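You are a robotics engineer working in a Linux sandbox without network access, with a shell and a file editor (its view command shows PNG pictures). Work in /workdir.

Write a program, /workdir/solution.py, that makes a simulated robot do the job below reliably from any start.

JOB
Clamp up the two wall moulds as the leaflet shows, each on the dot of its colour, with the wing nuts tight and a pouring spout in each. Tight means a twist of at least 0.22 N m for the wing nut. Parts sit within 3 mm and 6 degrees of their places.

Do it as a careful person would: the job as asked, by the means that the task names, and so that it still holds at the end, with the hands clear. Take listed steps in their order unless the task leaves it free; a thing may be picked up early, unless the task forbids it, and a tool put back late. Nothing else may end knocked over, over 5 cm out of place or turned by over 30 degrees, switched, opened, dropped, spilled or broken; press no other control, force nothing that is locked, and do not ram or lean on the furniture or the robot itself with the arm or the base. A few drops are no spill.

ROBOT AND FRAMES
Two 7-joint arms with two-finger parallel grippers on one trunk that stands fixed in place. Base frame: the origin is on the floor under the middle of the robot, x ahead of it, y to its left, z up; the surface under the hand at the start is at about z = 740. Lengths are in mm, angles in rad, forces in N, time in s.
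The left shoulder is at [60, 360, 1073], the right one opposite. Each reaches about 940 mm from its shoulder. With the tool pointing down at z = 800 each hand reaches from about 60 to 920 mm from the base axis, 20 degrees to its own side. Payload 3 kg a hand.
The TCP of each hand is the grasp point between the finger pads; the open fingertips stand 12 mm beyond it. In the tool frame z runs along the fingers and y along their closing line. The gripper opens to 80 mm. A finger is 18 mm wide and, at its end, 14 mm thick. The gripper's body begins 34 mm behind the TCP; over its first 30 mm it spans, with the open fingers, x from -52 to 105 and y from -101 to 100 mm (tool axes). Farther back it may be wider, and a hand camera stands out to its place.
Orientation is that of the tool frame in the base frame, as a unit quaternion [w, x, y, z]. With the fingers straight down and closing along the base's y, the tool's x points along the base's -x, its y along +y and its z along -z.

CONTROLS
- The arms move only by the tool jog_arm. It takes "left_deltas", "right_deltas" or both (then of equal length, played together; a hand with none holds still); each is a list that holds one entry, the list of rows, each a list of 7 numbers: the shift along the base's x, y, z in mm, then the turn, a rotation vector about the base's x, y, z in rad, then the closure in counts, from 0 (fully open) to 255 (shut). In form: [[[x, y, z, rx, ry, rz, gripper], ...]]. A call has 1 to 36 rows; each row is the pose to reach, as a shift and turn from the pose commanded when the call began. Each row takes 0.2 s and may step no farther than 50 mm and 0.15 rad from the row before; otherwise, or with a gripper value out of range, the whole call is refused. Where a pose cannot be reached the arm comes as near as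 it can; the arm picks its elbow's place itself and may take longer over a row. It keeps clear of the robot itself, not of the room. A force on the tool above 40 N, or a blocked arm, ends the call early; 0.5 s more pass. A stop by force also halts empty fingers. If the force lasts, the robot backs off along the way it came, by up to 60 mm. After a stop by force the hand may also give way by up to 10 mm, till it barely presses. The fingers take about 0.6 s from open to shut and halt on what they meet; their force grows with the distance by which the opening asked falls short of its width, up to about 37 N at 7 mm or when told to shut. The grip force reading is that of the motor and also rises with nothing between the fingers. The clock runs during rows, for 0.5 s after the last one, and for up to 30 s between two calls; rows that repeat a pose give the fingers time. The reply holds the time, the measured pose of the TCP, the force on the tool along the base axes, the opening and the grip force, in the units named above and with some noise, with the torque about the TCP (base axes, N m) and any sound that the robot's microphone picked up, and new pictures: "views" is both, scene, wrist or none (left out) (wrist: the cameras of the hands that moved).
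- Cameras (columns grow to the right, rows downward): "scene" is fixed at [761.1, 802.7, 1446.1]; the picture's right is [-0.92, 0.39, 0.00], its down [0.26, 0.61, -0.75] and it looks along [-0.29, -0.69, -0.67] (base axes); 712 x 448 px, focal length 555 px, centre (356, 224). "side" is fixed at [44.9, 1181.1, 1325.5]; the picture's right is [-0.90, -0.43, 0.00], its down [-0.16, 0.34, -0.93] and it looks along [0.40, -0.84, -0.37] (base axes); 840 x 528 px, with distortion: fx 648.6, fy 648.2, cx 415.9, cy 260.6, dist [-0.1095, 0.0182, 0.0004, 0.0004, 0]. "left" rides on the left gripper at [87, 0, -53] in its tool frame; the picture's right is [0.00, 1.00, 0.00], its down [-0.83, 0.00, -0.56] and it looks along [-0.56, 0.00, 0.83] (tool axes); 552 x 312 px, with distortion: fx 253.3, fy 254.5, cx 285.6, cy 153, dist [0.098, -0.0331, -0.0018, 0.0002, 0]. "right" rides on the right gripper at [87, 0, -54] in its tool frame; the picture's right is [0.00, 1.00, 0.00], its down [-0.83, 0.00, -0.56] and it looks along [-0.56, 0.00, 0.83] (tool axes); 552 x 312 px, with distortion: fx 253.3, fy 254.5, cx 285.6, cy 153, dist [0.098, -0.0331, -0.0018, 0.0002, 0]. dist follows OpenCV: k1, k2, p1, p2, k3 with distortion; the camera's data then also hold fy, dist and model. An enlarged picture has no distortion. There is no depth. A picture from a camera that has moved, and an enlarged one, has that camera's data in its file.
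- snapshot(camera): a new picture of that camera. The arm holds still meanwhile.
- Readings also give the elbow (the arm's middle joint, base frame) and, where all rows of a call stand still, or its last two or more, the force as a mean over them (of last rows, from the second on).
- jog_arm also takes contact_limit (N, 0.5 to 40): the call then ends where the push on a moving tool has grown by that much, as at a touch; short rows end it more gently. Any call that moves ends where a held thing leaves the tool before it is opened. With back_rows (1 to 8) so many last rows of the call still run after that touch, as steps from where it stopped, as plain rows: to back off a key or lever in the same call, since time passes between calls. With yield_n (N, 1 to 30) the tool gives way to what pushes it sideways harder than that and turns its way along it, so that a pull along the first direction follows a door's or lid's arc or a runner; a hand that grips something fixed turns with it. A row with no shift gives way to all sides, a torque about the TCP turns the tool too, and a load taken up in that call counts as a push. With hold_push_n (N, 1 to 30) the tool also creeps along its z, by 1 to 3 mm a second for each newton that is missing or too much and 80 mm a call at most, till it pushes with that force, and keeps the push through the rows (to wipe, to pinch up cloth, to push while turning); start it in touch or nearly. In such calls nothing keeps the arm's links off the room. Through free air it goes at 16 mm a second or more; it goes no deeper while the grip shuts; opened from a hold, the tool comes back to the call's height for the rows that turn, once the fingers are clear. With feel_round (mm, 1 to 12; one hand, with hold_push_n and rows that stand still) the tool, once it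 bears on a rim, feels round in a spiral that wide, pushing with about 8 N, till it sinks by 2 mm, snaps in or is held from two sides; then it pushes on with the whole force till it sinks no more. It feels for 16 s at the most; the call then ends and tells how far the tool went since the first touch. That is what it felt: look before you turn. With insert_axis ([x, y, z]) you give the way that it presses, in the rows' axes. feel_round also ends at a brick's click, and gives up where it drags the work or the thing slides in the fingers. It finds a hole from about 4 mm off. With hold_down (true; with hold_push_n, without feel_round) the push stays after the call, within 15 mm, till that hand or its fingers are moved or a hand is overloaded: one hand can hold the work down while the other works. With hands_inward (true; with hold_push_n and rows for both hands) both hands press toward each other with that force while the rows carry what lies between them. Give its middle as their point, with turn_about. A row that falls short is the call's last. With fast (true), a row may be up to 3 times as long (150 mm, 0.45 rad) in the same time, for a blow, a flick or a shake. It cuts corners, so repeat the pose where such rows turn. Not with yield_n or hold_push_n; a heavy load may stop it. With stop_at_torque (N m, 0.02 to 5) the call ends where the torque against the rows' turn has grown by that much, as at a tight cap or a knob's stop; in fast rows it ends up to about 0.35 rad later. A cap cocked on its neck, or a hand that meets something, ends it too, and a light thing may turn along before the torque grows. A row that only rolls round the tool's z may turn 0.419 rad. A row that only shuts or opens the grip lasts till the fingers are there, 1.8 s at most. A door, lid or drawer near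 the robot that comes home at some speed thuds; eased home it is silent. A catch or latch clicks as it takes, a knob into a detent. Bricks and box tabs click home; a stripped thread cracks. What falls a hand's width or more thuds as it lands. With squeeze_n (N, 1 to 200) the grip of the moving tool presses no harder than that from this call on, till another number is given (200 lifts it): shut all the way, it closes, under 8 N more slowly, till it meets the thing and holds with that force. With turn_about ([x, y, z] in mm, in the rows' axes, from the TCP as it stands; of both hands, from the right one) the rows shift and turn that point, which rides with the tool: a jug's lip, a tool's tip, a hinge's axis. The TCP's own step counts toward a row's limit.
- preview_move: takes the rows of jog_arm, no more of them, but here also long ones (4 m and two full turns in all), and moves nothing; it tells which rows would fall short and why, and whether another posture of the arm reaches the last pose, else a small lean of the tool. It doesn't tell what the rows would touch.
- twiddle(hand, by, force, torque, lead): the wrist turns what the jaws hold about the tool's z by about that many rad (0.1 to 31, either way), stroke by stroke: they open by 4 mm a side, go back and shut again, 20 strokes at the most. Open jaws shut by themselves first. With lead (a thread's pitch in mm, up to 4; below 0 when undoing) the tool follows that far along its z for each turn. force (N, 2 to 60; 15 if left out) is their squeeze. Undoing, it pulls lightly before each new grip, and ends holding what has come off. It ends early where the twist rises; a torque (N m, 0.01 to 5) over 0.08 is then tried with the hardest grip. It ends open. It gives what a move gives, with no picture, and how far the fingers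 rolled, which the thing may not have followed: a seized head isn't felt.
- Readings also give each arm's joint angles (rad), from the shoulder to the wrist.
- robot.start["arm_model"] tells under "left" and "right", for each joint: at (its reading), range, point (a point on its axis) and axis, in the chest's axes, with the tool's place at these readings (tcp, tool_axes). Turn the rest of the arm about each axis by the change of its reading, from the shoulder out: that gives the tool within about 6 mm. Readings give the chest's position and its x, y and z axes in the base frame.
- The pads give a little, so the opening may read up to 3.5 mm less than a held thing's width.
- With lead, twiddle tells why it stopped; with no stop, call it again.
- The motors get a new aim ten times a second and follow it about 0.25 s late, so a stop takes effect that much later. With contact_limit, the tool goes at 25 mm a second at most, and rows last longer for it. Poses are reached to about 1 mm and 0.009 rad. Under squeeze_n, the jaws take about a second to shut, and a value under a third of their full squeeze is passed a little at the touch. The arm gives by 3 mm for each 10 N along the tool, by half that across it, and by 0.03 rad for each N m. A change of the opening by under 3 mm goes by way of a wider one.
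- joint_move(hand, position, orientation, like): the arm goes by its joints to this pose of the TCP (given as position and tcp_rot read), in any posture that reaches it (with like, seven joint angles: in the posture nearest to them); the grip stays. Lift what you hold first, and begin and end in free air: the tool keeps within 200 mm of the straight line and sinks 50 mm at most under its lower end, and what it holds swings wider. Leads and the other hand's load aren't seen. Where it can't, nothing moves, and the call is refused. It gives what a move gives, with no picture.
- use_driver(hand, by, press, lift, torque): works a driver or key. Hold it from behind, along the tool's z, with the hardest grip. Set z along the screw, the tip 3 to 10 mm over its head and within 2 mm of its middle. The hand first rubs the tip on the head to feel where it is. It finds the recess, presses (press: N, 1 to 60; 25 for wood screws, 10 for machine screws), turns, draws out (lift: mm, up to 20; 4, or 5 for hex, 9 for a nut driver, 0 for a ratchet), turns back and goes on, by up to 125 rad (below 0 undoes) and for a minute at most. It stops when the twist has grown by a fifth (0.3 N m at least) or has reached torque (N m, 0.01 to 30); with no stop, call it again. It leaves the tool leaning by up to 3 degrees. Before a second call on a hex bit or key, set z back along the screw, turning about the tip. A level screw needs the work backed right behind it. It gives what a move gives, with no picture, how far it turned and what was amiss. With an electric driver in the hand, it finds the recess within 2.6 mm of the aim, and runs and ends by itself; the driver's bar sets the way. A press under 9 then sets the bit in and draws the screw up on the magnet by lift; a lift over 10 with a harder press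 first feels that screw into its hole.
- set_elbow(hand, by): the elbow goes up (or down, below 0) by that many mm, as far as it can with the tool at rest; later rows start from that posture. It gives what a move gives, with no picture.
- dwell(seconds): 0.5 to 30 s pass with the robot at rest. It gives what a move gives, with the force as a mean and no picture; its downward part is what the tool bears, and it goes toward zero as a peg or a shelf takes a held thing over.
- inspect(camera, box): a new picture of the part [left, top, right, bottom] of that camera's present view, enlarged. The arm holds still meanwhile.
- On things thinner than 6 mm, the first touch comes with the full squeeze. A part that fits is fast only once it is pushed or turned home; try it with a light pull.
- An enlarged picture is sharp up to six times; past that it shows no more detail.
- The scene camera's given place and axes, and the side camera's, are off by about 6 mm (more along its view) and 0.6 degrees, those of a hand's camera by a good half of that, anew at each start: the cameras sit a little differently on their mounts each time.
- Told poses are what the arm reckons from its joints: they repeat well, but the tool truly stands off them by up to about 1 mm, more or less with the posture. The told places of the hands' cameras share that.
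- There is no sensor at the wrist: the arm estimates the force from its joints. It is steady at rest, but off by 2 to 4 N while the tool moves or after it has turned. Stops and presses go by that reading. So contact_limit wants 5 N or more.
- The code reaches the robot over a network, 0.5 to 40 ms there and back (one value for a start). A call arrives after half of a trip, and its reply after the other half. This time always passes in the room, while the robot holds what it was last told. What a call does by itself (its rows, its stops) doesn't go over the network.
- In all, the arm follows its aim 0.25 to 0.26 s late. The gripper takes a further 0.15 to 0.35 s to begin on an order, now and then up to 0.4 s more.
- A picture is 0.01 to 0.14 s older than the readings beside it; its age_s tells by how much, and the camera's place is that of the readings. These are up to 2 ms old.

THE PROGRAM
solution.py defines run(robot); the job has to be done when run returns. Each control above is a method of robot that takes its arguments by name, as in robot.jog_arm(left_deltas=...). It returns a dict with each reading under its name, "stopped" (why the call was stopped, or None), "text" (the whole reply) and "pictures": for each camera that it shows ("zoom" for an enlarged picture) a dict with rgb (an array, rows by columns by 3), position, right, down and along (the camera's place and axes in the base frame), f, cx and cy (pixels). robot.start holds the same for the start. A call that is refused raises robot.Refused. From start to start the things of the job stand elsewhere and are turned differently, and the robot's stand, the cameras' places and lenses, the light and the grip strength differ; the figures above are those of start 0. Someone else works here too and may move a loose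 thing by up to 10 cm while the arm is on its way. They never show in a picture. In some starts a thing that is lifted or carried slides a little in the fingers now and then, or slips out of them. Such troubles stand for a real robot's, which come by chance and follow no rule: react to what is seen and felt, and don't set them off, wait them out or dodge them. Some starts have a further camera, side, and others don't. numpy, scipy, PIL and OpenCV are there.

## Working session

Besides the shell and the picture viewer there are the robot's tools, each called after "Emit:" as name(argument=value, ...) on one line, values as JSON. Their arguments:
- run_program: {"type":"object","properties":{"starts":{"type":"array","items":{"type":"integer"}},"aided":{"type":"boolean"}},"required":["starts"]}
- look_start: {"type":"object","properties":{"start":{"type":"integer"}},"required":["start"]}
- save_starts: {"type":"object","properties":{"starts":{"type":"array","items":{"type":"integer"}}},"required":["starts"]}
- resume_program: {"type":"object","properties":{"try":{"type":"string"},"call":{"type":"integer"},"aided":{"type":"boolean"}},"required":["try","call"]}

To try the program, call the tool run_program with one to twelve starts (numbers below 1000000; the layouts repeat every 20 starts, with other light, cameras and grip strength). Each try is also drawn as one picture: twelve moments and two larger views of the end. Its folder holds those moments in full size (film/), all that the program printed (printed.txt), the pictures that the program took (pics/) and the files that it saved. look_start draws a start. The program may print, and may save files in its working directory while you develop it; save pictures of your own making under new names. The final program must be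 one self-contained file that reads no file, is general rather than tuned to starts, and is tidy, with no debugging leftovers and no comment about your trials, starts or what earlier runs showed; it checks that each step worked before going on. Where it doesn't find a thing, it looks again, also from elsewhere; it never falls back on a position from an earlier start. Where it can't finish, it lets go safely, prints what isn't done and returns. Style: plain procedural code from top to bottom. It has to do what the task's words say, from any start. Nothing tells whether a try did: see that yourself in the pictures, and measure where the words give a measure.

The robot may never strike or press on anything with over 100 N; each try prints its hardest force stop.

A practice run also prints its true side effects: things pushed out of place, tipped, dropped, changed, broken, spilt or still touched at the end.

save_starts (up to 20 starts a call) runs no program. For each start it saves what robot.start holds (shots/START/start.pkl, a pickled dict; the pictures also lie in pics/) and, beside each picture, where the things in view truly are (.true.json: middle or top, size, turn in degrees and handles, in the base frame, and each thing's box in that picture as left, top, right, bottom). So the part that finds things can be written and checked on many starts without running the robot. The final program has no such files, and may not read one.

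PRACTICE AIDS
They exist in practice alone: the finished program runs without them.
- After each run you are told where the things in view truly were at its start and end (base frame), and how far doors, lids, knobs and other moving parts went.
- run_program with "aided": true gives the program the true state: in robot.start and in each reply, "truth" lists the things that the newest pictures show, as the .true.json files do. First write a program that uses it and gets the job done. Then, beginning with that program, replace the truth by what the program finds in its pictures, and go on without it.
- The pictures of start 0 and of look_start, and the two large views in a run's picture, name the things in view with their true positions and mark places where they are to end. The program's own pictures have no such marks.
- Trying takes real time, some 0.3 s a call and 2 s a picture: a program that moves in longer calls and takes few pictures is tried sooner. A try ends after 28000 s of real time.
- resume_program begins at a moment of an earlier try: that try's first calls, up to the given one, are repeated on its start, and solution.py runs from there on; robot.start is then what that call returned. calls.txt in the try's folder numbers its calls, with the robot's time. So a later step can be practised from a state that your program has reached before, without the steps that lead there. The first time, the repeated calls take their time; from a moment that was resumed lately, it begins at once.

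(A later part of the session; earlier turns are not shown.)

```bash
cd /workdir; cat src/g_look.py src/h_find.py
```

```text
def picture(hand, points, margin=6):
    """A view of the hand's camera, enlarged to the part that holds the points."""
    lens = state["lens"][hand]
    size = np.array(lens["rgb"].shape[1::-1], float)
    seen = apply(inv(tool_pose(hand) @ state["mount"][hand]), points)
    rays = np.clip(seen / np.maximum(seen[:, 2:], 1), [-1.3, -1.3, 1], [1.3, 1.3, 1])
    matrix = np.array([[lens["f"], 0, lens["cx"]], [0, lens.get("fy", lens["f"]), lens["cy"]], [0, 0, 1]])
    pixels = cv2.projectPoints(rays, np.zeros(3), np.zeros(3), matrix, lens.get("dist"))[0][:, 0]
    low, high = np.clip(pixels.min(0) - margin, 0, size), np.clip(pixels.max(0) + margin, 0, size)
    extent = size * np.clip(((high - low) / size).max(), 1 / 6, 1)
    corner = np.clip((low + high - extent) / 2, 0, size - extent)
    reply = call("inspect", camera=hand, box=[int(round(value)) for value in (*corner, *(corner + extent))])
    return make_view(hand, reply["pictures"]["zoom"])


def look(hand, point, distance, half, yaw=0.0, lean=0.0, side=0.0):
    """A view of what lies within half (x, y, z) of the point, from as near to the asked direction as the arm gets."""
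    eye = turn(z=yaw) @ turn(x=side) @ turn(y=0.5 - lean) @ DOWN @ shift(*-MOUNT[:3, 3])
    eye = eye @ shift(*distance * np.array([np.sin(0.5), 0, -np.cos(0.5)]))
    hinge = unit(np.cross(UP, state["arms"][hand]["points"][0] - point))
    tools = np.array([shift(*point) @ turn(*hinge * tip) @ eye for tip in np.arange(0, 1.0, 0.08)])
    joints, reached = solve_arm(hand, tools)
    usable = np.flatnonzero(reached & (joints[:, 3] > 0.9) & (cruise_room(hand, tools) > 0))
    if not len(usable):
        return []
    travel(hand, tools[usable[0]])
    return [picture(hand, point + box(-1, 1, -1, 1, -1, 1) * half)]


def look_twice(point, distance, half):
    hand = looker(point)
    return [view for side in (0.3, -0.3) for view in look(hand, point, distance, half, lean=0.35, side=side * SIDE[hand])]


def looker(point):
    """The free hand that is best placed to look at the point."""
    return min(HANDS, key=lambda hand: 1000 * (hand in state["held"]) + 120 * parked(hand) - SIDE[hand] * point[1])


def calibrate(hand):
    """Finds how the hand's camera truly sits on it, from views of the plate from all sides."""
    shape, guess, side = SHAPES["plate"], state["poses"]["plate"], SIDE[hand]
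    near = np.sign(guess[1, 0]) * side
    views = []
    for x, distance, yaw, lean, aside in ((60, 200, 1.4, 0.4, 0), (90, 190, 0, 0.5, -0.3), (0, 320, 0, 0.3, 0),
                                          (30, 190, 0, 0.3, 0.3), (50, 200, -1.6, 0.4, 0), (40, 300, -2.9, 0, 0),
                                          (70, 200, -2.9, 0.2, 0)):
        views += look(hand, apply(guess, [near * x, 0, 25]), distance, (70, 70, 20), side * yaw, lean, side * aside)
    if len(views) < 5:
        raise Trouble(f"the {hand} hand could not look at the plate from enough sides")

    def residuals(values):
        return np.concatenate([misses(match, nudge(guess, values[:6]), match["view"]["tool"] @ nudge(MOUNT, values[6:]))
                               for match in matches])

    starts = [shift(z=z) @ guess @ turn(z=yaw) for z in (-12, 0, 12) for yaw in np.linspace(-0.06, 0.06, 5)]
    fits = [best_fit(shape, [starts], [view], spread=22, grain=1.4) for view in views]
    good = 0.8 * max(hits.mean() for _, hits in fits)
    matches = [{**match, "span": 40} for view, (pose, hits) in zip(views, fits) if hits.mean() > good
               for match in match_views(shape, pose, [view], (), 1)]
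    steps = np.zeros(12)
    for reach in (3, 2, 1.5, 1, 0.7, 0.5):
        if len(matches) < 2:
            break
        steps = adjust(residuals, matches, steps, np.repeat([100, 1, 30, 0.05], 3))
        state["mount"][hand] = nudge(MOUNT, steps[6:])
        matches = match_views(shape, nudge(guess, steps[:6]), views, (), reach)
    if not accept("plate", [fit(shape, nudge(guess, steps[:6]), views, reaches=(0.5,))], 0.42):
        state["mount"][hand] = MOUNT
        raise Trouble(f"the {hand} camera's views of the plate do not agree")


def assembly():
    return joined([(SHAPES["plate"], np.eye(4)), *((shape_of(name), pose) for name, pose in state["placed"].items())])


def accept(name, fits, least):
    """Notes the best of the fits as the thing's pose if a large enough share of its edges is seen."""
    good = [found for found in fits if found[1].mean() > least]
    if good:
        pose = max(good, key=lambda found: merit(found, least))[0]
        state["poses"][name] = settled(name, pose) if name in PLACES else pose
    if good and name == "plate":
        state["poses"].update({part: state["poses"]["plate"] @ pose for part, pose in state["placed"].items()})
    return bool(good)


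def refit_plate(views, others=(), hints=(), spread=4.5, **options):
    """Measures the plate anew near its last pose or near the hints, and tells whether it is seen there."""
    groups = [[guess] for guess in (levelled("plate", state["poses"]["plate"]), state["poses"]["plate"], *hints)]
    return bool(views) and accept("plate", [best_fit(assembly(), groups, views, others, spread, **options)], 0.23)


def sight_plate(hand, tool, place, half):
    """Measures the plate round a place on it from two sides, with the hand turned as it will be at the tool pose."""
    whole, plate = assembly(), state["poses"]["plate"]
    wanted = np.abs(whole["points"][:, 0] - place[0, 3]) < half
    steps = np.arange(-135, 136, 45)
    tools = np.array([shift(*offset) @ tool for offset in grid(steps, steps, 0).reshape(-1, 3)])
    tools[:, 2, 3] += np.maximum(70, -cruise_room(hand, tools))
    tools = tools[solve_arm(hand, tools)[1]]
    lens, scores, views = state["lens"][hand], [], []
    for pose in tools:
        view = {**lens, "hand": hand, "tool": pose, "centre": np.array([lens["cx"], lens["cy"]]),
                "near": fingers_at(pose, reading(hand, "opening")) + load_of(hand, pose)}
        scores.append(wanted[seen_edges(view, whole, plate)].sum() / norm((camera_of(view) - plate @ place)[:3, 3]))
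    rays = unit((tools @ MOUNT - plate @ place)[:, :3, 3])
    first, second = (tools[np.argmax(scores * apart)] for apart in (1, norm(np.cross(rays, rays[np.argmax(scores)]))))
    for pose in sorted((first, second), key=lambda pose: norm((pose - state["aim"][hand])[:3, 3])):
        travel(hand, pose)
        views.append(picture(hand, apply(plate, whole["points"][wanted])))
        views[-1]["near"] += load_of(hand, views[-1]["tool"])
    if not refit_plate(views):
        find_plate(look_twice(plate[:3, 3], 400, (180, 260, 0)))
        raise Trouble("the plate is no longer where it was")


# ---------------------------------------------------------------- finding things in pictures

CELL = 4
CELLS = grid(*map(np.arange, AREA_LOW, AREA_HIGH, (CELL, CELL)), 0)[:, :, 0]
# Range of hue in degrees and of strength, for each material.
COLOURS = {"grey": (-181, 181, -1, 0.12), "pink": (-40, 10, 0.2, 9), "brown": (16, 42, 0.22, 9),
           "amber": (55, 88, 0.65, 9), "blue": (-175, -115, 0.2, 9)}
FLAT_PARTS = {"pink": named("pink"), "blue": named("blue"), "brown": ["bar"]}


def chroma(view):
    return -np.diff(np.log(cv2.blur(view["rgb"], (3, 3)).astype(np.float32) + 5), axis=2)


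def colour_cast(views):
    """The tint that grey has in these views."""
    tints = np.concatenate([chroma(view)[::4, ::4].reshape(-1, 2) for view in views])
    cast = np.array([0.0, 0.03])
    for width in (0.14, 0.08):
        cast = np.median([cast, *tints[norm(tints - cast) < width]], 0)
    return cast


def covered(view, things):
    """The pixels of the view that the things cover."""
    mask = np.zeros(view["rgb"].shape[:2], np.uint8)
    for shape, pose in things:
        for solid in shape["solids"]:
            pixels = np.clip(project(view, apply(pose, solid["corners"])), -2e4, 2e4)
            cv2.fillConvexPoly(mask, cv2.convexHull(pixels.round().astype(np.int32)), 1)
    return mask


def coloured(view, colour):
    """The pixels of the view that have the colour."""
    low, high, weak, strong = COLOURS[colour]
    tint = chroma(view) - state["cast"][view["hand"]]
    hue = np.degrees(np.arctan2(tint[..., 1], tint[..., 0]))
    return (hue > low) & (hue < high) & (norm(tint) > weak) & (norm(tint) < strong)


def colour_map(views, colour, height, but=()):
    """For each cell of the table, the share of the views that show the colour at that height, but for the named things."""
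    votes, voters = np.zeros((2, *CELLS.shape[:2]), np.float32)
    for view in views:
        mask = coloured(view, colour) & (covered(view, things(["leaflet", *but])) == 0)
        pixels = project(view, CELLS + (TABLE + height) * UP)
        votes += inside(view, pixels) * sample(cv2.blur(mask.astype(np.float32), (3, 3)), pixels)
        voters += inside(view, pixels)
    return votes / np.maximum(voters, 1) * (on_table(CELLS, 50) if "board" in state["poses"] else 1)


def peaks(scores, least, count, apart):
    """The cells with the highest scores that lie so far apart."""
    cells = []
    while len(cells) < count and scores.max() > least:
        cells.append(np.unravel_index(scores.argmax(), scores.shape))
        scores = np.where(norm(CELLS - CELLS[cells[-1]]) < apart, least, scores)
    return cells


def patches(marks, yaws, count, apart):
    """Level poses at which the marks (map, place along x, length, width) best lie on patches of their maps."""
    scores = np.zeros((len(yaws), *CELLS.shape[:2]), np.float32)
    for shares, x, length, width in marks:
        half = int((np.hypot(abs(x) + length / 2, width / 2) + 20) / CELL)
        steps = CELL * np.arange(-half, half + 1)
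        for score, yaw in zip(scores, yaws):
            own = apply(shift(-x) @ turn(z=-yaw), grid(steps, steps, 0)[:, :, 0])
            out = (np.abs(own[..., :2]) - [length / 2, width / 2]).max(-1)
            body, rim = out <= 0, (out > 2) & (out < 12)
            kernel = (body / body.sum() - 0.6 * rim / rim.sum()) / len(marks)
            score += cv2.filter2D(shares, -1, kernel, borderType=cv2.BORDER_CONSTANT)
    best = scores.argmax(0)
    return [shift(*CELLS[cell]) @ turn(z=yaws[best[cell]]) for cell in peaks(scores.max(0), 0.2, count, apart)]


def missing(names):
    return [name for name in names if name not in state["poses"] and name not in dict.fromkeys(
        held[0] for held in state["held"].values())]


def find_furniture(views):
    """Finds the work board, which lies across in front of the robot, and the leaflet that stands behind it."""
    level = {"reaches": (16, 10, 6, 3, 2), "leeway": (20, 20, 0.001, 1e-5, 1e-5, 0.1)}
    state["poses"].pop("leaflet", None)
    grey = colour_map(views, "grey", 8)
    guesses = patches([(grey, 0, 660, 300)], np.linspace(-0.6, 0.6, 31) - np.pi / 2, 1, 0)
    if accept("board", [fit(SHAPES["board"], shift(z=TABLE) @ guess, views, **level) for guess in guesses], 0.08):
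        board = state["poses"]["board"]
        behind = apply(inv(board), CELLS)[..., 1]
        marks = [(grey * (behind > 158) * (behind < 250), 0, 425, 24)]
        guesses = patches(marks, yaw_of(board) + np.linspace(-0.1, 0.1, 11), 4, 12)
        accept("leaflet", [fit(SHAPES["leaflet"], guess @ shift(0, y, TABLE), views, **level)
                           for guess in guesses for y in (-12, -35)], 0.08)
    if missing(["board", "leaflet"]):
        raise Trouble("the board or the leaflet is not to be seen")


def find_plate(views):
    """Finds the plate by the colours of its dots, or of what has been put on them."""
    if "bar" in state["placed"]:
        marks = [(colour_map(views, "brown", 70), 0, 270, 50)]
        guesses = [guess @ turn(z=yaw) for guess in patches(marks, circle(60, np.pi), 1, 0) for yaw in circle(2)]
        guesses = [guess for guess in guesses if guess[:3, 0] @ state["poses"]["bar"][:3, 0] * state["placed"]["bar"][0, 0] > 0]
    else:
        marks = [(colour_map(views, colour, 45), x, 85, 55) if f"{colour} keyed half" in state["placed"]
                 else (colour_map(views, colour, 22), x, 23, 23) for colour, x in DOTS.items()]
        guesses = patches(marks, circle(90), 2, 30)
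    whole = assembly()
    fits = [fit(whole, shift(z=TABLE + height) @ guess, views, reaches=(10, 7, 5, 3, 2, 1))
            for guess in guesses for height in (3, BOARD_HEIGHT)]
    if not accept("plate", fits + [fit(whole, pose, views) for _, pose in things(["plate"])], 0.12):
        raise Trouble("the plate is not to be seen")
    if state["calibrated"]:
        refit_plate(look_twice(middle_of("plate", state["poses"]["plate"]), 320, (80, 150, 30)), spread=9)


def block_of(colour):
    """The flat parts of a colour as a plain block round its middle, and its size."""
    size = np.ptp(shape_of(FLAT_PARTS[colour][0])["solids"][0]["corners"], axis=0)
    return make_shape([box(-1, 1, -1, 1, -1, 1) * size / 2]), size


def covering_poses(colour, guess, views):
    """Poses of a block, leaning any way, that cover the most of the colour for which no known part accounts."""
    def worth(pose):
        return sum(gain[covered(view, [(block, pose)]) > 0].sum() for view, gain in zip(views, gains))

    (block, size), known, chance = block_of(colour), things(["leaflet", *FLAT_PARTS[colour]]), np.random.default_rng(0)
    views = [coarse(view, guess[:3, 3], 2) for view in views]
    gains = [np.where(coloured(view, colour), 1.0 - covered(view, known), -1) for view in views]
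    poses = [guess @ turn(z=yaw) @ turn(x=roll) for yaw in circle(4, np.pi) for roll in circle(3, np.pi)]
    for stride in np.geomspace(14, 1, 30):
        steps = chance.normal(0, stride, (24, 6)) / [1, 1, 1, *size[[1, 0, 0]] / 2]
        jolts = [np.eye(4), *(nudge(np.eye(4), step) for step in steps)]
        poses = [max(pose @ jolts, key=worth) for pose in poses]
    return sorted(poses, key=worth)[-5:]


def is_free(colour, pose):
    """Whether a block at this pose keeps out of the known parts of its colour."""
    size, steps = block_of(colour)[1], np.linspace(-0.35, 0.35, 9)
    points = apply(pose, grid(steps, steps, 0) * size)
    return not any((np.abs(apply(inv(known), points) / size - UP / 2) < 0.5).all(-1).any()
                   for _, known in things(FLAT_PARTS[colour]))


def find_flat_part(colour, guess):
    """Looks closely at a block near the guess, notes it as the part whose marks it bears, and gives the views."""
    (block, size), others = block_of(colour), all_but("board")
    views = look_twice(guess[:3, 3], 200 + size[0] / 2, np.ptp(apply(guess, block["corners"]), axis=0) / 2 + 18)
    if not views:
        return views
    fits = [best_fit(block, [[pose @ turn(x=roll) for roll in (0, -0.2, 0.2, -0.4, 0.4)]], views, others, 7, 1.5)
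            for pose in (guess, *covering_poses(colour, guess, views))]
    pose = max(fits, key=lambda found: (is_free(colour, found[0]), merit(found)))[0]
    guesses = [pose @ turn(x=np.pi * (pose[2, 2] < 0)) @ turn(z=yaw) @ attitude @ shift(z=-size[2] / 2)
               for attitude in ATTITUDES[kind_of(FLAT_PARTS[colour][0])][:2] for yaw in circle(2)]
    fits = [(name, fit(shape_of(name), guess, views, others, (1.5, 1, 1)))
            for name in FLAT_PARTS[colour] if name not in state["placed"] for guess in guesses]
    name, found = max(fits, key=lambda entry: merit(entry[1], 0.3))
    accept(name, [found] * is_free(colour, pose), 0.48)
    return views


def find_flat_parts(colour, views):
    """Seeks the halves of one colour, or the bar: lying level, then fallen against something, then on its fellow."""
    names, (length, width, height) = FLAT_PARTS[colour], block_of(colour)[1]

    def seek(spots):
        for spot in spots:
            under = apply(spot, grid(np.linspace(-0.4, 0.4, 25) * length, np.linspace(-0.4, 0.4, 5) * width, 0))
            ground = height_at(height_map(all_but()), under).mean()
            if missing(names):
                find_flat_part(colour, shift(*spot[:2, 3], ground + height / 2 + 2) @ turn(z=yaw_of(spot)))

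    seek(patches([(colour_map(views, colour, 25, names), 0, length, width)], circle(45, np.pi), 3, length / 2))
    seek(patches([(colour_map(views, colour, 45, names), 0, 0.6 * length, 30)], circle(12, np.pi), 2, length))
    seek([pose for _, pose in things(names)])


def odd_spots(views, count):
    """Places where the views show crossing edges that no known thing accounts for, the plainest first."""
    known = all_but()
    votes, voters = np.zeros((2, *CELLS.shape[:2]), np.float32)
    ground = height_at(cv2.erode(height_map(known), np.ones((13, 13))), CELLS)
    for view in views:
        weight = 1 - 0.7 * covered(view, all_but("board")).astype(np.float32)
        marks = [apply(pose, shape["points"][seen_edges(view, shape, pose)]) for shape, pose in known]
        for pixel in project(view, np.vstack(marks)).round().astype(int).tolist():
            cv2.circle(weight, pixel, 5, 0, -1)
        weight[cv2.dilate(covered(view, things(["leaflet"]) + view["near"]), np.ones((15, 15))) > 0] = 0
        right, down = slopes_of(view["rgb"], 1.3)
        xx, xy, yy = (cv2.GaussianBlur((a * b).sum(2) * weight, (0, 0), 8)
                      for a, b in ((right, right), (right, down), (down, down)))
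        crossing = np.sqrt(np.maximum((xx + yy) / 2 - np.hypot((xx - yy) / 2, xy), 0))
        pixels = project(view, CELLS + (ground[..., None] + 10) * UP)
        votes += inside(view, pixels, 12) * sample(crossing, pixels)
        voters += inside(view, pixels, 12)
    return [CELLS[cell] for cell in peaks(votes / np.maximum(voters, 1) * on_table(CELLS, 50), 0.008, count, 24)]


def is_new(point, apart):
    """Whether the point lies so far apart from all nuts and spouts that are known."""
    return all(norm((middle_of(name, pose) - point)[:2]) > apart for name, pose in state["poses"].items() if is_small(name))


def fit_small_part(name, spot, views):
    """Fits of a nut or a spout near the spot, for the ways in which it may lie."""
    steps = np.arange(-15, 16, 2)
    around = height_at(height_map(all_but()), spot + grid(steps, steps, 0))
    grounds = {round(height) for height in np.percentile(around, (15, 65, 88), method="nearest")}
    fits = []
    for attitude in ATTITUDES[kind_of(name)]:
        yaws = circle(24) if abs(attitude[2, 2]) < 0.99 else circle(12 if "nut" in name else 1, np.pi)
        groups = [[resting(name, turn(z=yaw) @ attitude, (*spot[:2], ground)) for yaw in yaws] for ground in grounds]
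        if views and all(hits.mean() < 0.66 for _, hits in fits):
            pose, hits = best_fit(shape_of(name), groups, views, all_but())
            fits += [(pose, hits)] * is_new(middle_of(name, pose), 10)
    return fits


def find_small_parts(names, spots):
    for spot in spots:
        if missing(names) and is_new(spot, 18):
            near = look_twice(spot + (TABLE + 25) * UP, 220, (35, 35, 25))
            name = missing(names)[0]
            accept(name, fit_small_part(name, spot, near), 0.46)


def look_again(name):
    """Measures a part anew from close by, and gives the views of it."""
    pose = state["poses"].pop(name)
    middle = middle_of(name, pose)
    if is_small(name):
        views = look_twice(middle, 215, np.ptp(apply(pose, shape_of(name)["corners"]), axis=0) / 2 + 25)
        fits = [best_fit(shape_of(name), [[pose]], views, all_but(), spread=9)] if views else []
        if all(hits.mean() < 0.6 for _, hits in fits):
            fits += fit_small_part(name, middle * [1, 1, 0], views)
        accept(name, fits, 0.46)
    else:
        colour = next(colour for colour, names in FLAT_PARTS.items() if name in names)
        views = find_flat_part(colour, pose @ shift(z=block_of(colour)[1][2] / 2))
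    if missing([name]):
        raise Trouble(f"the {name} is not where it was left")
    return views


def survey(offset=0.0):
    """Looks over the whole table, makes sure of the things that are known and finds those that are not."""
    stations = [np.array([x + offset, y, TABLE + 10]) for k, y in enumerate((-290 - abs(offset), 15, 320 + abs(offset)))
                for x in (470, 650, 830)[::(-1) ** k]]
    views = [view for point in stations for view in look(looker(point), point, 410, (130, 230, 0))]
    if state["calibrated"]:
        find_plate(views)
    else:
        state["cast"] = {hand: colour_cast([view for view in views if view["hand"] == hand]) for hand in HANDS}
        find_furniture(views)
        find_plate(views)
        for hand in HANDS:
            calibrate(hand)
        find_furniture(views)
        state["calibrated"] = True
    for name in loose():
        _, hits = fit(shape_of(name), state["poses"][name], views, all_but(name), (1.5, 1), (1, 1, 1, 0.02, 0.02, 0.02))
        if hits.mean() < 0.45 or name == state["handled"]:
            attempt(look_again, name)
    for colour, names in FLAT_PARTS.items():
        if missing(names):
            find_flat_parts(colour, views)
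    cups = patches([(colour_map(views, "amber", 36), 0, 27, 27)], [0], 4, 26)
    find_small_parts(named("spout"), [cup[:3, 3] for cup in cups])
    find_small_parts(named("nut"), odd_spots(views, 7))
```

```bash
cd /workdir; cat src/k_nuts.py src/e_vision.py
```

```text
# ---------------------------------------------------------------- wing nuts

PITCH = 1.0
TWIST = 0.4  # N m that a nut is to bear, well over the 0.22 that is asked


def nut_angle(hand, pose):
    """The wrist's angle for a tool or nut pose, as stud_tool counts it."""
    return wrap(yaw_of(pose @ DOWN) + SIDE[hand] * np.pi / 2)


def stroke(hand, angle, pace, **options):
    """Turns the gripped nut clockwise on its stud by the angle, following the thread."""
    plate, start = state["poses"]["plate"], state["aim"][hand]
    axis = shift(*start[:3, 3] - plate[:3, 3]) @ plate
    if hand in state["held"]:
        axis[:3, 3] = (start @ state["held"][hand][1])[:3, 3]
    angles = np.linspace(0, angle, int(angle / pace) + 2)[1:]
    return send(hand, [axis @ turn(z=-a) @ shift(z=-PITCH * a / (2 * np.pi)) @ inv(axis) @ start for a in angles], **options)


def roll_to(hand, tool):
    """Takes the open fingers round the nut to the tool pose."""
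    angle = nut_angle(hand, state["aim"][hand]) - nut_angle(hand, tool)
    for part in (0.5, 0.5) if abs(angle) > 3.1 else (1,):
        angles = np.linspace(0, part * angle, int(abs(part * angle) / 0.39) + 2)[1:]
        send(hand, [state["aim"][hand] @ turn(z=a) for a in angles])
    move(hand, tool, stride=10)


def watch_nut(hand, name):
    """With the hand over a nut: measures where the plate is, and how the nut stands on its stud."""
    nut = state["placed"].pop(name)
    views = [picture(hand, apply(state["poses"]["plate"] @ nut, box(-40, 40, -40, 40, -10, 20)))]
    seen = refit_plate(views, things([name]), leeway=(3, 3, 1, 0.003, 0.003, 0.05))
    stud = state["poses"]["plate"] @ shift(PLACES[name][0, 3], 0, nut[2, 3])
    groups = [[stud @ shift(z=z) @ turn(z=yaw) for yaw in circle(24, np.pi)] for z in (-1.5, 0, 1.5)]
    if seen and not accept(name, [best_fit(SHAPES["nut"], groups, views, things(["plate"]), spread=2.7, grain=0.6,
                                           leeway=(0.3, 0.3, 3, 0.02, 0.02, 0.3))], 0.35):
        raise Trouble(f"the {name} is not to be seen on its stud")
    state["placed"][name] = inv(state["poses"]["plate"]) @ state["poses"][name]
    if not seen:
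        raise Trouble("the plate is no longer where it was")
    return state["placed"][name]


def twist_reading(hand):
    return np.mean([call("dwell", seconds=0.5)[f"{hand}_ft_torque"][2] for _ in range(4)])


def start_nut(hand):
    """Gives the nut that is held on its stud its first half turn."""
    name, seat, _ = state["held"][hand]
    stroke(hand, 3.1, 0.14, stop_at_torque=0.6)
    state["poses"][name] = tool_pose(hand) @ seat
    state["placed"][name] = inv(state["poses"]["plate"]) @ state["poses"][name]
    del state["held"][hand]
    grip(hand, NUT_GAP)


def go_to_nut(name):
    """Lowers the open fingers of the better placed hand round a nut on its stud, and tells which hand that is."""
    plate = state["poses"]["plate"]
    costs = sweep_costs([plate], name, obstacles(name, "plate"))[:, 0] + [0.5 * parked(hand) for hand in HANDS]
    if np.isinf(costs).all():
        raise Trouble(f"the {name} is out of reach")
    hand = HANDS[costs.argmin()]
    travel(hand, above(hand, stud_tool(hand, plate, name, np.pi / 2)))
    grip(hand, NUT_GAP, squeeze_n=200)
    height = watch_nut(hand, name)[2, 3]
    tool = stud_tool(hand, state["poses"]["plate"], name, np.pi / 2, height + 2)
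    if not arrive(hand, tool):
        raise Trouble(f"the fingers met something on their way round the {name}")
    return hand


def feel_tight(hand, room, stride, limit):
    """Turns the gripped nut on in short steps till the torque reads the limit or stays high, and gives that reading."""
    strained = 0
    while room > 0.05:
        step = min(0.1 if strained else stride, room)
        stroke(hand, step, 0.12, stop_at_torque=1.0)
        room -= step
        if strained or reading(hand, "ft_torque")[2] > 0.25:
            twist = twist_reading(hand)
            strained = strained + 1 if twist > 0.27 else 0
            if twist > limit or strained > 8:
                return twist
    return None


def screw(hand, name):
    """Turns a nut down stroke by stroke till it bears the twist. That eases the other nuts, unless it hardly turns."""
    nut, turned_by, limit = watch_nut(hand, name), 0.0, TWIST + 0.17
    for _ in range(24):
        angle = wrap(nut_angle(hand, state["poses"][name]) - SWEEP + np.pi / 2, np.pi) + SWEEP - np.pi / 2
        roll_to(hand, stud_tool(hand, state["poses"]["plate"], name, angle, max(nut[2, 3], BAR_TOP)))
        grip(hand, 0)
        room, loaded = min(angle + SWEEP, 3.1), None
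        if nut[2, 3] > BAR_TOP + 2.2 and name not in state["down"]:
            stroke(hand, room, 0.39, stop_at_torque=0.6)
        else:
            loaded = feel_tight(hand, room, 0.15 if name in state["down"] else 0.35, limit)
        rolled = angle - nut_angle(hand, tool_pose(hand))
        grip(hand, NUT_GAP)
        before, nut = nut, watch_nut(hand, name)
        turned_by += rolled + wrap(yaw_of(before) - yaw_of(nut) - rolled, np.pi)
        if loaded is not None and nut[2, 3] < BAR_TOP + 2.2:
            state["down"].add(name)
            if loaded - twist_reading(hand) > TWIST:
                state["tight"] = {name} | (state["tight"] if turned_by < 0.3 else set())
                return rise(hand)
            limit = min(limit + 0.08, 2 * TWIST)
    raise Trouble(f"the {name} does not come tight")

# ---------------------------------------------------------------- pictures

def slopes_of(rgb, blur=0.9):
    """How brightness and colour change to the right and downward."""
    mix = np.array([[1 / 3, 1 / 3, 1 / 3], [1, -1, 0], [0.5, 0.5, -1]], np.float32)
    tones = cv2.GaussianBlur(rgb.astype(np.float32) @ mix.T / 130, (0, 0), blur)
    return [cv2.Sobel(tones, -1, *order, scale=1 / 8) for order in ((1, 0), (0, 1))]


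def make_view(hand, picture):
    """A picture with its camera and with the fingers that stand near it."""
    camera = shift(*picture["position"])
    camera[:3, :3] = Rotation.from_matrix(np.column_stack([picture[k] for k in ("right", "down", "along")])).as_matrix()
    return {"hand": hand, "rgb": picture["rgb"], "slopes": slopes_of(picture["rgb"]), "tool": camera @ inv(MOUNT),
            "f": picture["f"], "centre": np.array([picture["cx"], picture["cy"]]) - 0.5,
            "near": fingers_at(camera @ inv(MOUNT), reading(hand, "opening"))}


def coarse(view, point, grain):
    """The view shrunk till a pixel covers grain mm at the point."""
    scale = min(1.0, float(norm(point - camera_of(view)[:3, 3]) / view["f"] / grain))
    rgb = cv2.resize(view["rgb"], None, fx=scale, fy=scale, interpolation=cv2.INTER_AREA)
    return {**view, "rgb": rgb, "slopes": slopes_of(rgb), "f": scale * view["f"],
            "centre": scale * (view["centre"] + 0.5) - 0.5}


def camera_of(view):
    return view["tool"] @ state["mount"][view["hand"]]


def project(view, points, camera=None):
    seen = apply(inv(camera_of(view) if camera is None else camera), points)
    return view["centre"] + view["f"] * seen[..., :2] / np.maximum(seen[..., 2:], 1)


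def back_project(view, pixels, height):
    """Where the rays through the pixels meet the level at that height."""
    camera = camera_of(view)
    flat = (np.asarray(pixels, float) - view["centre"]) / view["f"]
    rays = flat @ camera[:3, :2].T + camera[:3, 2]
    return camera[:3, 3] + rays * (height - camera[2, 3]) / rays[..., 2:]


def inside(view, pixels, border=2):
    return ((pixels > border) & (pixels < np.array(view["rgb"].shape[1::-1]) - 1 - border)).all(-1)


def sample(image, pixels):
    """Values of the image at a grid (rows by columns by 2) of pixels."""
    return cv2.remap(image, pixels.astype(np.float32), None, cv2.INTER_LINEAR, borderMode=cv2.BORDER_REPLICATE)


def hidden(points, eye, things):
    """Which points have one of the things (pairs of shape and pose) between them and the eye."""
    result = np.zeros(len(points), bool)
    for shape, pose in things:
        own = apply(inv(pose), points)
        rays = unit(apply(inv(pose), eye) - own)
        for solid in shape["solids"]:
            off = solid["middle"] - own
            near = np.flatnonzero(((off ** 2).sum(1) - (off * rays).sum(1) ** 2 < solid["radius"] ** 2) & ~result)
            if len(near):
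                depth = own[near] @ solid["planes"][:, :3].T + solid["planes"][:, 3] + 0.03
                rate = rays[near] @ solid["planes"][:, :3].T
                meet = -depth / np.where(np.abs(rate) < 1e-9, 1e-9, rate)
                result[near] = np.where(rate < 0, meet, 0).max(1) < np.where(rate >= 0, meet, np.inf).min(1)
    return result


def fingers_at(tool, opening):
    return [(SHAPES["finger"], tool @ turn(z=angle) @ shift(y=opening / 2)) for angle in (0, np.pi)]


def seen_edges(view, shape, pose, others=()):
    """Numbers of the shape's edge points that the view shows."""
    eye = camera_of(view)[:3, 3]
    rays = unit(apply(inv(pose), eye) - shape["points"])
    one, two = (rays * shape["one"]).sum(1), (rays * shape["two"]).sum(1)
    points = apply(pose, shape["points"])
    facing = np.where(shape["sharp"], np.maximum(one, two) > 0.08, one * two < 0)
    chosen = np.flatnonzero(facing & inside(view, project(view, points), 4))
    return chosen[~hidden(points[chosen], eye, [(shape, pose), *view["near"], *others])]


def edge_pixels(view, points, ways):
    """Pixels of edge points, and the directions across the edges there."""
    pixels = project(view, points)
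    along = unit(project(view, points + 0.1 * ways) - pixels)
    return pixels, along[..., ::-1] * [-1, 1]


def edge_strength(view, pixels, across):
    """How strongly the picture changes across, and not along, the edges at a grid of pixels."""
    right, down = (sample(slope, pixels) for slope in view["slopes"])
    x, y = across[..., :1].astype(np.float32), across[..., 1:].astype(np.float32)
    return norm(right * x + down * y) - 0.7 * norm(down * x - right * y)


def match_edges(view, shape, pose, chosen, reach):
    """For chosen edge points, the nearest clear edge of the picture within reach mm."""
    points = apply(pose, shape["points"][chosen])
    pixels, across = edge_pixels(view, points, shape["ways"][chosen] @ pose[:3, :3].T)
    scale = view["f"] / np.median(norm(points - camera_of(view)[:3, 3]))
    span = int(np.clip(reach * scale, 3, 45))
    steps = np.arange(-span - 1, span + 2)
    strength = edge_strength(view, pixels[:, None] + steps[:, None] * across[:, None], across[:, None])
    before, here, after = strength[:, :-2], strength[:, 1:-1], strength[:, 2:]
    worth = np.where((here >= before) & (here > after) & (here > 0.008), here / (np.abs(here) + 0.04), 0)
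    best = np.arange(len(chosen)), (worth * np.exp(-1.2 * (steps[1:-1] / span) ** 2)).argmax(1)
    bend = np.minimum(before[best] - 2 * here[best] + after[best], -1e-6)
    offset = steps[1:-1][best[1]] + np.clip((before[best] - after[best]) / (2 * bend), -0.5, 0.5)
    return {"view": view, "points": shape["points"][chosen], "pixels": pixels + offset[:, None] * across,
            "across": across, "worth": worth[best], "span": span, "scale": scale}


def match_views(shape, pose, views, others, reach):
    shown = [(view, seen_edges(view, shape, pose, others)) for view in views]
    return [match_edges(view, shape, pose, chosen, reach) for view, chosen in shown if len(chosen) > 12]


def misses(match, pose, camera=None):
    """How many pixels each edge point lies off its match."""
    return ((project(match["view"], apply(pose, match["points"]), camera) - match["pixels"]) * match["across"]).sum(1)


def hits_of(match, pose):
    """Which edge points lie on their matches, but for a small shift of the whole picture."""
    miss, clear = misses(match, pose), match["worth"] > 0.2
    miss -= match["across"] @ np.linalg.lstsq(match["across"] * clear[:, None], miss * clear, rcond=None)[0]
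    return (np.abs(miss) < 0.5 + 0.12 * match["scale"]) & clear


def adjust(residuals, matches, start, leeway):
    """Robust least squares over numbers that are expected within their leeway of zero."""
    worth = np.concatenate([match["worth"] for match in matches])
    soft = np.concatenate([np.full(len(match["worth"]), match["span"] / 4) for match in matches])
    values = start.copy()
    for _ in range(3):
        miss = residuals(values)
        rates = np.column_stack([(residuals(values + step) - miss) / 1e-4 for step in 1e-4 * np.eye(len(values))])
        weighted = rates.T * (0.3 * worth / (1 + (miss / soft) ** 2) ** 2 / soft ** 2)
        values -= np.linalg.solve(weighted @ rates + np.diag(leeway ** -2.0), weighted @ miss + values / leeway ** 2)
    return values


def fit(shape, guess, views, others=(), reaches=(4, 2, 1, 0.5), leeway=(10, 10, 10, 0.3, 0.3, 0.3)):
    """The pose near the guess at which the shape's edges lie on those of the views, and which of them do."""
    step, matches = np.zeros(6), []
    for reach in reaches:
        matches = match_views(shape, nudge(guess, step), views, others, reach)
        if not matches:
            return guess, np.zeros(1, bool)
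        step = adjust(lambda values: np.concatenate([misses(match, nudge(guess, values)) for match in matches]),
                      matches, step, leeway * shape["freedom"])
    pose = nudge(guess, step)
    return pose, np.concatenate([hits_of(match, pose) for match in matches])


def merit(found, share=0.4):
    """How many edge points of a fit the pictures bear out, beyond that share of them."""
    return (found[1] - share).sum()


def edge_scores(view, shape, poses, others):
    """How well the picture bears out the shape's edges at each of some poses that lie close together."""
    chosen = seen_edges(view, shape, poses[len(poses) // 2], others)
    chosen = chosen[::len(chosen) // 160 + 1]
    if len(chosen) < 12:
        return np.zeros(len(poses))
    ways = shape["ways"][chosen] @ poses[:, :3, :3].transpose(0, 2, 1)
    pixels, across = edge_pixels(view, apply_all(poses, shape["points"][chosen]), ways)
    strength = np.maximum(edge_strength(view, pixels, across), 0) * inside(view, pixels)
    return (strength / (strength + 0.04)).mean(1)


def best_fit(shape, groups, views, others=(), spread=15.0, grain=1.0, **options):
    """The best fit from the likeliest guesses of each group, each shifted on the level by up to spread mm."""
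    def rough_views(size):
        return [coarse(view, groups[0][0][:3, 3], size) for view in views]

    def likeliest(poses):
        scores = sum(edge_scores(view, shape, poses, others) for view in rough)
        return poses[scores.argmax()], scores.max()

    steps = np.linspace(-spread, spread, 2 * int(spread / 1.5 / grain) + 1)
    shifts = np.array([shift(*offset) for offset in grid(steps, steps, 0).reshape(-1, 3)])
    rough = rough_views(grain)
    starts = [pose for guesses in groups for pose, _ in
              sorted((likeliest(shifts @ guess) for guess in guesses), key=lambda entry: -entry[1])[:2]]
    middle, chance = shape["corners"].mean(0), np.random.default_rng(0)
    radius = norm(shape["corners"] - middle).max()
    for size in np.geomspace(grain, 0.35, 5):
        rough = rough_views(size)
        steps = chance.normal(0, 0.7 * size, (100, 6)) * shape["freedom"] / np.repeat([1, radius], 3)
        jolts = np.array([nudge(shift(*middle), step) @ shift(*-middle) for step in (np.zeros(6), *steps)])
        ranked = sorted((likeliest(start @ jolts) for start in starts), key=lambda entry: -entry[1])
        starts = [pose for pose, _ in ranked[:max(3, 2 * len(ranked) // 3)]]
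    reaches = 1.5 * grain, grain, 1, 0.6
    return max((fit(shape, start, views, others, reaches, **options) for start in (*starts, groups[0][0])), key=merit)
```

```bash
cd /workdir; cat tools/off.py tools/ed.py tools/build.sh tools/brief.sh; cat exp/plan3.py; cat exp/dev3.py exp/e11.py; cat exp/e9.py; ls cases | tr '\n' ' '; ls runs | tr '\n' ' '
```

```text
import sys,pickle,numpy as np,cv2,glob,json
sys.path.insert(0,'/workdir/tools')
from mont import mont
from PIL import Image
np.set_printoptions(precision=3,suppress=True,linewidth=170)
for f in sorted(glob.glob('/workdir/src/*.py')): exec(compile(open(f).read(),f,'exec'))
state['mount']={h:MOUNT.copy() for h in HANDS}
def logview(l):
    state['reading']=l['r']; v=make_view(l['hand'],l['pic']); v['tag']=l['tag']; return v
def overlay(view,things,sc=2,others=()):
    im=cv2.resize(view['rgb'],None,fx=sc,fy=sc,interpolation=cv2.INTER_CUBIC)
    for shape,pose in things:
        ch=seen_edges(view,shape,pose,others)
        for u in project(view,apply(pose,shape['points'][ch])):
            cv2.circle(im,tuple(np.round(((u+.5)*sc-.5)*16).astype(int).tolist()),12,(0,255,0),-1,cv2.LINE_AA,4)
    return Image.fromarray(im)
def rectify(view,pose,x0,x1,y0,y1,res,grid=10):
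    X,Y=np.meshgrid(np.arange(x0,x1,1/res),np.arange(y1,y0,-1/res))
    im=sample(view['rgb'],project(view,apply(pose,np.dstack([X,Y,0*X])))).copy()
    ov=im.copy()
    for x in range(int(np.ceil(x0/grid))*grid,int(x1),grid):
        cv2.line(ov,(round((x-x0)*res),0),(round((x-x0)*res),9999),(0,255,0),1); cv2.putText(im,str(x),(round((x-x0)*res),22),0,.4,(255,255,0))
    for y in range(int(np.ceil(y0/grid))*grid,int(y1),grid):
        cv2.line(ov,(0,round((y1-y)*res)),(9999,round((y1-y)*res)),(0,255,0),1); cv2.putText(im,str(y),(0,round((y1-y)*res)),0,.4,(255,255,0))
    return Image.fromarray(cv2.addWeighted(im,.75,ov,.25,0))
def show(pose): return f"{pose[:3,3].round(2)} yaw {np.degrees(yaw_of(pose)):.2f} tilt {np.degrees(tilt_of(pose)):.2f}"
def revive(l):
    state['reading']={l['hand']+'_opening':l['opening']}; c=l['tool']@MOUNT
    v=make_view(l['hand'],{'rgb':l['rgb'],'position':c[:3,3],'right':c[:3,0],'down':c[:3,1],'along':c[:3,2],'f':l['f'],'cx':l['centre'][0]+.5,'cy':l['centre'][1]+.5})
    v['tag']=l.get('tag'); v['c']=l.get('c'); return v
def survey_log(s):
    d=pickle.load(open(f'/workdir/runs/{"011" if s<10 else "012"}_start{s}/log.pkl','rb'))
    return [revive(l) for l in d['log']],d['truth']
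def sub(f,a,b):
    f='/workdir/'+f; s=open(f).read(); assert s.count(a)==1,(f,a,s.count(a)); open(f,'w').write(s.replace(a,b))
def redef(f,name,text):
    import re
    f='/workdir/'+f; s=open(f).read(); i=s.index(f'def {name}('); m=re.search(r'\n\n\n(?=\S)',s[i:]); j=i+m.start()+1 if m else len(s)
    open(f,'w').write(s[:i]+text.lstrip('\n')+s[j+(2 if not text else 0):])
cd /workdir; cat src/*.py exp/dev3.py exp/e9.py > solution.py; python -m pyflakes solution.py 2>/dev/null | head; python -c "import solution"
# brief.sh RUN FROM TO [PATTERN]: short log between calls
grep -v "reply: \(left\|right\) hand out of reach\|force on the tool changed\|twist \[\|> survey\|> recover\|find_plate\|> fetch\|refit_plate" $1/dev.txt | awk -v a=$2 -v b=$3 '{c=substr($1,2)+0; if(c>=a&&c<=b){$1=c;$2="";$3="";print}}' | tr -s ' ' | grep "${4:-.}" | cut -c1-140
import time
exec(open('/workdir/tools/off.py').read())
out=[]
def reach_for(hand,name,grasp,gap):
    T=state['poses'][name]@grasp; state['aim'][hand]=T; out.append(f"[SLIDE {name} {hand[0]} at {T[:3,3].round()} z {T[:3,2].round(2)} y {T[:3,1].round(2)}"); return T
def feel(hand,T,*a): out.append(f"by {(T-state['aim'][hand])[:2,3].round()}]"); state["aim"][hand]=T
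def tool_pose(h): return state["aim"][h]
survey=take_hold=arrive=grip=move=rise=look_again=lambda *a,**k: True
def pick(hand,name,n):
    G=GRASPS[kind_of(name)]; state['held'][hand]=name,inv(G[0][n]),G[1][n]; global T0; T0=state['poses'].pop(name)@G[0][n]
def set_down(hand,poses,onward):
    c=grasp_costs(shift(z=DROP)@poses,held_grasp(hand),obstacles())[0][HANDS.index(hand),:,0]+onward; P=poses[c.argmin()]; name,_,w=state['held'].pop(hand)
    out.append(f"[{name} {hand[0]} w{w:.0f} tilt {180-np.degrees(tilt_of(T0)):.0f} > part {np.degrees(tilt_of(P)):.0f}]")
    state['poses'][name]=settled(name,levelled(name,P))
for s in map(int,sys.argv[1:]):
    D=pickle.load(open(f'runs/{"015" if s<12 else "020"}_start{s}/log.pkl','rb')); state.clear(); state.update(D['state']); out.clear(); t0=time.time()
    state.update(misgivings={n:0 for n in PLACES},down=set(),tight=set())
    for name in loose(): state['poses'][name]=settled(name,state['poses'][name])
    try:
        for it in range(3):
            if np.isinf(turning_costs([state["poses"]["plate"]],4)): bring_plate_near()
    except Trouble as e: out.append(f"!!{e}")
    for name in loose():
        share_out()
        for it in range(4):
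            try:
                other=in_the_way(name); fetch(other or name,direct=other is None)
            except Trouble as e: out.append(f"!!{e}"); break
            if state['held']: break
        else: out.append('!!LOOP')
        state['held']={}
        state['placed'][name]=PLACES[name]@shift(z=-6*('nut' in name)); state['poses'][name]=state['poses']['plate']@state['placed'][name]
    print(s,f'{time.time()-t0:.0f}s',*out,flush=True)

import pickle, time, builtins, sys
np.set_printoptions(precision=2, suppress=True, linewidth=200)
DEV = {"calls": 0, "t0": time.time(), "views": [], "truth": {}, "n": 0}
def show(pose): return f"{pose[:3,3].round(1)} yaw {np.degrees(yaw_of(pose)):.1f} tilt {np.degrees(tilt_of(pose)):.1f}"
def small(E): return f"{E[:3,3]} {np.degrees(rotvec(E)).round(1)}"
def log(*a):
    with open("dev.txt", "a") as f: builtins.print(f"[{DEV['calls']} {state['reading'].get('clock')} {time.time()-DEV['t0']:.0f}]", *a, file=f)
def print(*a): log("PRINT", *a); builtins.print(*a)
_call = call
def call(name, **k):
    r = _call(name, **k); DEV["calls"] += 1
    if r.get("truth"): DEV["last_truth"] = r["truth"]
    for h in HANDS:
        if f"{h}_deltas" in k or k.get("hand") == h:
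            with open("joints.txt", "a") as f: builtins.print(DEV["calls"], name, h, *r[h + "_position"], *r[h + "_tcp_rot"], *r[h + "_joint angles"], *r[h + "_elbow"], file=f)
    x = [l for l in r["text"].split("\n") if not l.startswith(("left_", "right_", "chest", "left joints allow", "right joints allow", "clock", "stops so far"))]
    if x and name != "inspect": log("   reply:", " | ".join(x)[:110])
    return r
def truth_near(name, pose):
    key = "keyed" if "keyed" in name else "holed" if "holed" in name else kind_of(name); c = middle_of(name, pose)
    C = [t for t in DEV.get("last_truth", []) + state["robot"].start.get("truth", []) * (not state["placed"]) if key in t["name"] and "tilt" in t]
    if not C: return ""
    t = min(C, key=lambda t: norm(c - t["centre"]))
    return f"ERR {(c - t['centre']).round(1)} {wrap(np.degrees(yaw_of(pose)) - t['yaw'], 360 if key in ('keyed', 'plate') else 180):.1f} {np.degrees(tilt_of(pose)) - t['tilt']:.1f}"
def caller():
    f = sys._getframe(2)
    while f.f_code.co_name in ("look", "look_twice", "<listcomp>", "<genexpr>"): f = f.f_back
    return f.f_code.co_name
_picture = picture
def picture(hand, points, margin=6):
    v = _picture(hand, points, margin); DEV["view"] = v
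    DEV["views"].append({"tag": caller(), "c": np.mean(points, 0), "opening": float(reading(hand, "opening")), "call": DEV["calls"], **{a: v[a] for a in ("hand", "rgb", "tool", "f", "centre")}})
    return v
def draw(tag, shape, pose):
    v = DEV["view"]; im = v["rgb"].copy()
    for u in project(v, apply(pose, shape["points"][seen_edges(v, shape, pose)])): cv2.circle(im, tuple(np.round(u * 16).astype(int).tolist()), 8, (0, 255, 0), -1, cv2.LINE_AA, 4)
    cv2.imwrite(f"o{DEV['calls']:04d}_{tag.replace(' ', '_')}.jpg", im[..., ::-1])
_accept = accept
def accept(name, fits, least):
    ok = _accept(name, fits, least)
    if fits:
        b = max(fits, key=lambda f: merit(f, least)); log("accept" if ok else "REJECT", sys._getframe(1).f_code.co_name, name, show(b[0]), f"q {b[1].mean():.2f}/{len(b[1])}", truth_near(name, b[0]))
        draw(name, assembly() if name == "plate" else shape_of(name), b[0])
    return ok
def dump(): pickle.dump({"log": DEV["views"], "truth": state["robot"].start.get("truth"), "state": {k: v for k, v in state.items() if k not in ("robot", "reading")}}, open("log.pkl", "wb"))

RNG = np.random.default_rng()
DROPS = {n: int(RNG.integers(1, 4)) if RNG.random() < (0.4 if is_small(n) else 0.8) else 0 for n in PLACES}
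DEV["drops"] = []
def snapshot_state(): return {k: (dict(v) if isinstance(v, dict) else v) for k, v in state.items() if k in ("poses", "placed", "mount", "cast")}
_pic2 = picture
def picture(hand, points, margin=6):
    f = sys._getframe(1); who = f.f_code.co_name + f.f_back.f_code.co_name
    v = _picture(hand, points, margin); DEV["view"] = v
    DEV["views"].append({"tag": caller(), "c": np.mean(points, 0), "opening": float(reading(hand, "opening")), "call": DEV["calls"], **{a: v[a] for a in ("hand", "rgb", "tool", "f", "centre")}})
    if hand in state["held"] and (who.startswith("sight_plate") or who == "measure_seatmeasure_seat" and DEV.get("sighted")):
        name = state["held"][hand][0]; DEV["sighted"] = who.startswith("sight_plate"); DROPS[name] -= 1
        if DROPS[name] == 0:
            a = state["aim"][hand]; g = reading(hand, "opening") + 16; d = np.r_[RNG.normal(0, 4, 2), 1]
            send(hand, [shift(*d * k) @ a for k in range(1, 6)], [g] * 5); grip(hand, g); grip(hand, 0)
            DEV["lost"] = name; DEV["surveys"] = 0
            raise Trouble(f"INJECTED drop of {name}")
    return v
_survey = survey
def survey(offset=0.0):
    first, before = len(DEV["views"]), snapshot_state()
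    _survey(offset)
    for name in missing(PLACES) if "lost" in DEV else []:
        log("STILL MISSING", name)
    name = DEV.get("lost")
    if not name: return
    key = "keyed" if "keyed" in name else "holed" if "holed" in name else kind_of(name)
    T = call("snapshot", camera="scene").get("truth", [])
    known = [middle_of(n, p) for n, p in before["poses"].items() if key in n and n != name]
    C = [t for t in T if key in t["name"] and "tilt" in t and all(norm(k - t["centre"]) > 9 for k in known)]
    log("TRUTH", name, [(t["centre"], t["yaw"], t["tilt"]) for t in C], "FOUND" if name in state["poses"] else "NOTFOUND")
    DEV["drops"].append({"name": name, "views": (first, len(DEV["views"])), "before": before, "after": snapshot_state(), "truth": C})
    DEV["surveys"] += 1
    if name not in state["poses"] and C and DEV["surveys"] > 1:
        t = C[0]; c = np.array(t["centre"]); mid = shift(*-middle_of(name, np.eye(4))); L = max(t["size"])
        G = [shift(*c) @ turn(z=b) @ turn(x=np.radians(t["tilt"])) @ turn(z=y - b) @ mid for b in circle(24) for y in circle(120)]
        G = [g for g in G if "spout" in name or abs(wrap(yaw_of(g) - np.radians(t["yaw"]))) < 0.04][::120 if "spout" in name else 1]
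        near = look_twice(c, 200 + L / 2, (L / 2 + 15,) * 2 + (20,)); log("CHEAT")
        accept(name, [best_fit(shape_of(name), [[g] for g in G], near, all_but(), 1.5)], 0.3)
    if name in state["poses"]: DEV["lost"] = None
_run = run
def run(robot):
    try: _run(robot)
    finally:
        dump(); pickle.dump(DEV["drops"], open("drops.pkl", "wb")); print(round(time.time() - DEV["t0"]), "s")

def traced(fn, fmt=None):
    def g(*a, **k):
        log(">", fn.__name__, *[x for x in a if isinstance(x, (str, int, float, np.integer))])
        return fn(*a, **k)
    return g
for _n in "pick set_down put_in slide check_placed set_aside survey start_nut fetch put_away screw go_to_nut recover".split(): globals()[_n] = traced(globals()[_n])
_ms = measure_seat
def measure_seat(hand):
    old = state["held"][hand][1]; global best_fit; _b = best_fit; Q = []
    def best_fit(*a, **k): r = _b(*a, **k); Q.append(round(float(r[1].mean()), 2)); return r
    try: _ms(hand)
    finally:
        best_fit = _b
        name, seat, _ = state["held"][hand]
        log("seat", name, "change", small(seat @ inv(old)), "q", Q, "open", reading(hand, "opening")); draw("seat", shape_of(name), DEV["view"]["tool"] @ seat)
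_feel = feel
def feel(hand, target, *a, **k):
    r = _feel(hand, target, *a, **k); log("feel", r, "left", (tool_pose(hand) - target)[:3, 3], "F", reading(hand, "wrist_force")); return r
def twist_reading(hand):
    T = np.array([call("dwell", seconds=0.5)[f"{hand}_ft_torque"][2] for _ in range(4)]); log("twist", T, T.mean().round(2)); return T.mean()
_stroke = stroke
def stroke(hand, angle, pace, **k):
    r = _stroke(hand, angle, pace, **k); DEV.setdefault("T", []).append(f"{angle:.2f}:{reading(hand, 'ft_torque')[2]}{'!' if r['stopped'] else ''}"); return r
_watch = watch_nut
def watch_nut(hand, name):
    if DEV.get("T"): log("strokes", *DEV.pop("T"))
    p = _watch(hand, name); log("NUT", name, f"z {p[2,3]:.2f} yaw {wrap(yaw_of(p), np.pi):.2f}", "plate", show(state["poses"]["plate"]), sorted(state["tight"])); return p
_ng = nearest_goal
def nearest_goal(name):
    r = _ng(name)
    if r[1] < 20: log("miss", name, round(r[1], 2))
    return r
_run = run
def run(robot):
    try: _run(robot)
    finally: dump(); print(round(time.time() - DEV["t0"]), "s")
021_start10.end 021_start10_i.pkl 021_start12.end 021_start12_i.pkl 021_start13.end 021_start13_i.pkl 021_start14.end 021_start14_i.pkl 021_start15.end 021_start15_i.pkl 021_start16.end 021_start16_i.pkl 021_start18.end 021_start18_i.pkl 021_start19.end 021_start19_i.pkl 021_start2.end 021_start2_i.pkl 021_start4.end 021_start4_i.pkl 021_start5.end 021_start5_i.pkl 021_start7.end 021_start7_i.pkl 022_start0.end 022_start0_d0.pkl 022_start0_d1.pkl 022_start0_i.pkl 022_start1.end 022_start11.end 022_start11_d0.pkl 022_start11_d1.pkl 022_start11_d2.pkl 022_start11_d3.pkl 022_start11_i.pkl 022_start14.end 022_start14_d0.pkl 022_start14_d1.pkl 022_start14_d2.pkl 022_start14_d3.pkl 022_start14_i.pkl 022_start16.end 022_start16_d0.pkl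 022_start16_i.pkl 022_start17.end 022_start17_d0.pkl 022_start17_d1.pkl 022_start17_d2.pkl 022_start17_d3.pkl 022_start17_i.pkl 022_start18.end 022_start18_d0.pkl 022_start18_d1.pkl 022_start18_d2.pkl 022_start18_i.pkl 022_start19.end 022_start19_d0.pkl 022_start19_d1.pkl 022_start19_i.pkl 022_start1_d0.pkl 022_start1_i.pkl 022_start6.end 022_start6_d0.pkl 022_start6_i.pkl 022_start8.end 022_start8_d0.pkl 022_start8_d1.pkl 022_start8_d2.pkl 022_start8_i.pkl 022_start9.end 022_start9_d0.pkl 022_start9_i.pkl 002_start0 003_start0 004_start0 005_start0 006_start0 007_start0 008_start0 009_start0 010_start0 011_start0 011_start1 011_start2 011_start3 011_start4 011_start5 011_start6 011_start7 011_start8 011_start9 012_start10 012_start11 012_start12 012_start13 012_start14 012_start15 012_start16 012_start17 012_start18 012_start19 013_start0 014_start12 014_start19 014_start3 014_start6 015_start0 015_start1 015_start10 015_start11 015_start2 015_start3 015_start4 015_start5 015_start6 015_start7 015_start8 015_start9 016_start0 016_start11 016_start6 016_start9 017_start9 018_start2 018_start3 018_start8 018_start9 019_start8 020_start12 020_start13 020_start14 020_start15 020_start16 020_start17 020_start18 020_start19 021_start10 021_start12 021_start13 021_start14 021_start15 021_start16 021_start18 021_start19 021_start2 021_start4 021_start5 021_start7 022_start0 022_start1 022_start11 022_start14 022_start16 022_start17 022_start18 022_start19 022_start3 022_start6 022_start8 022_start9 
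```

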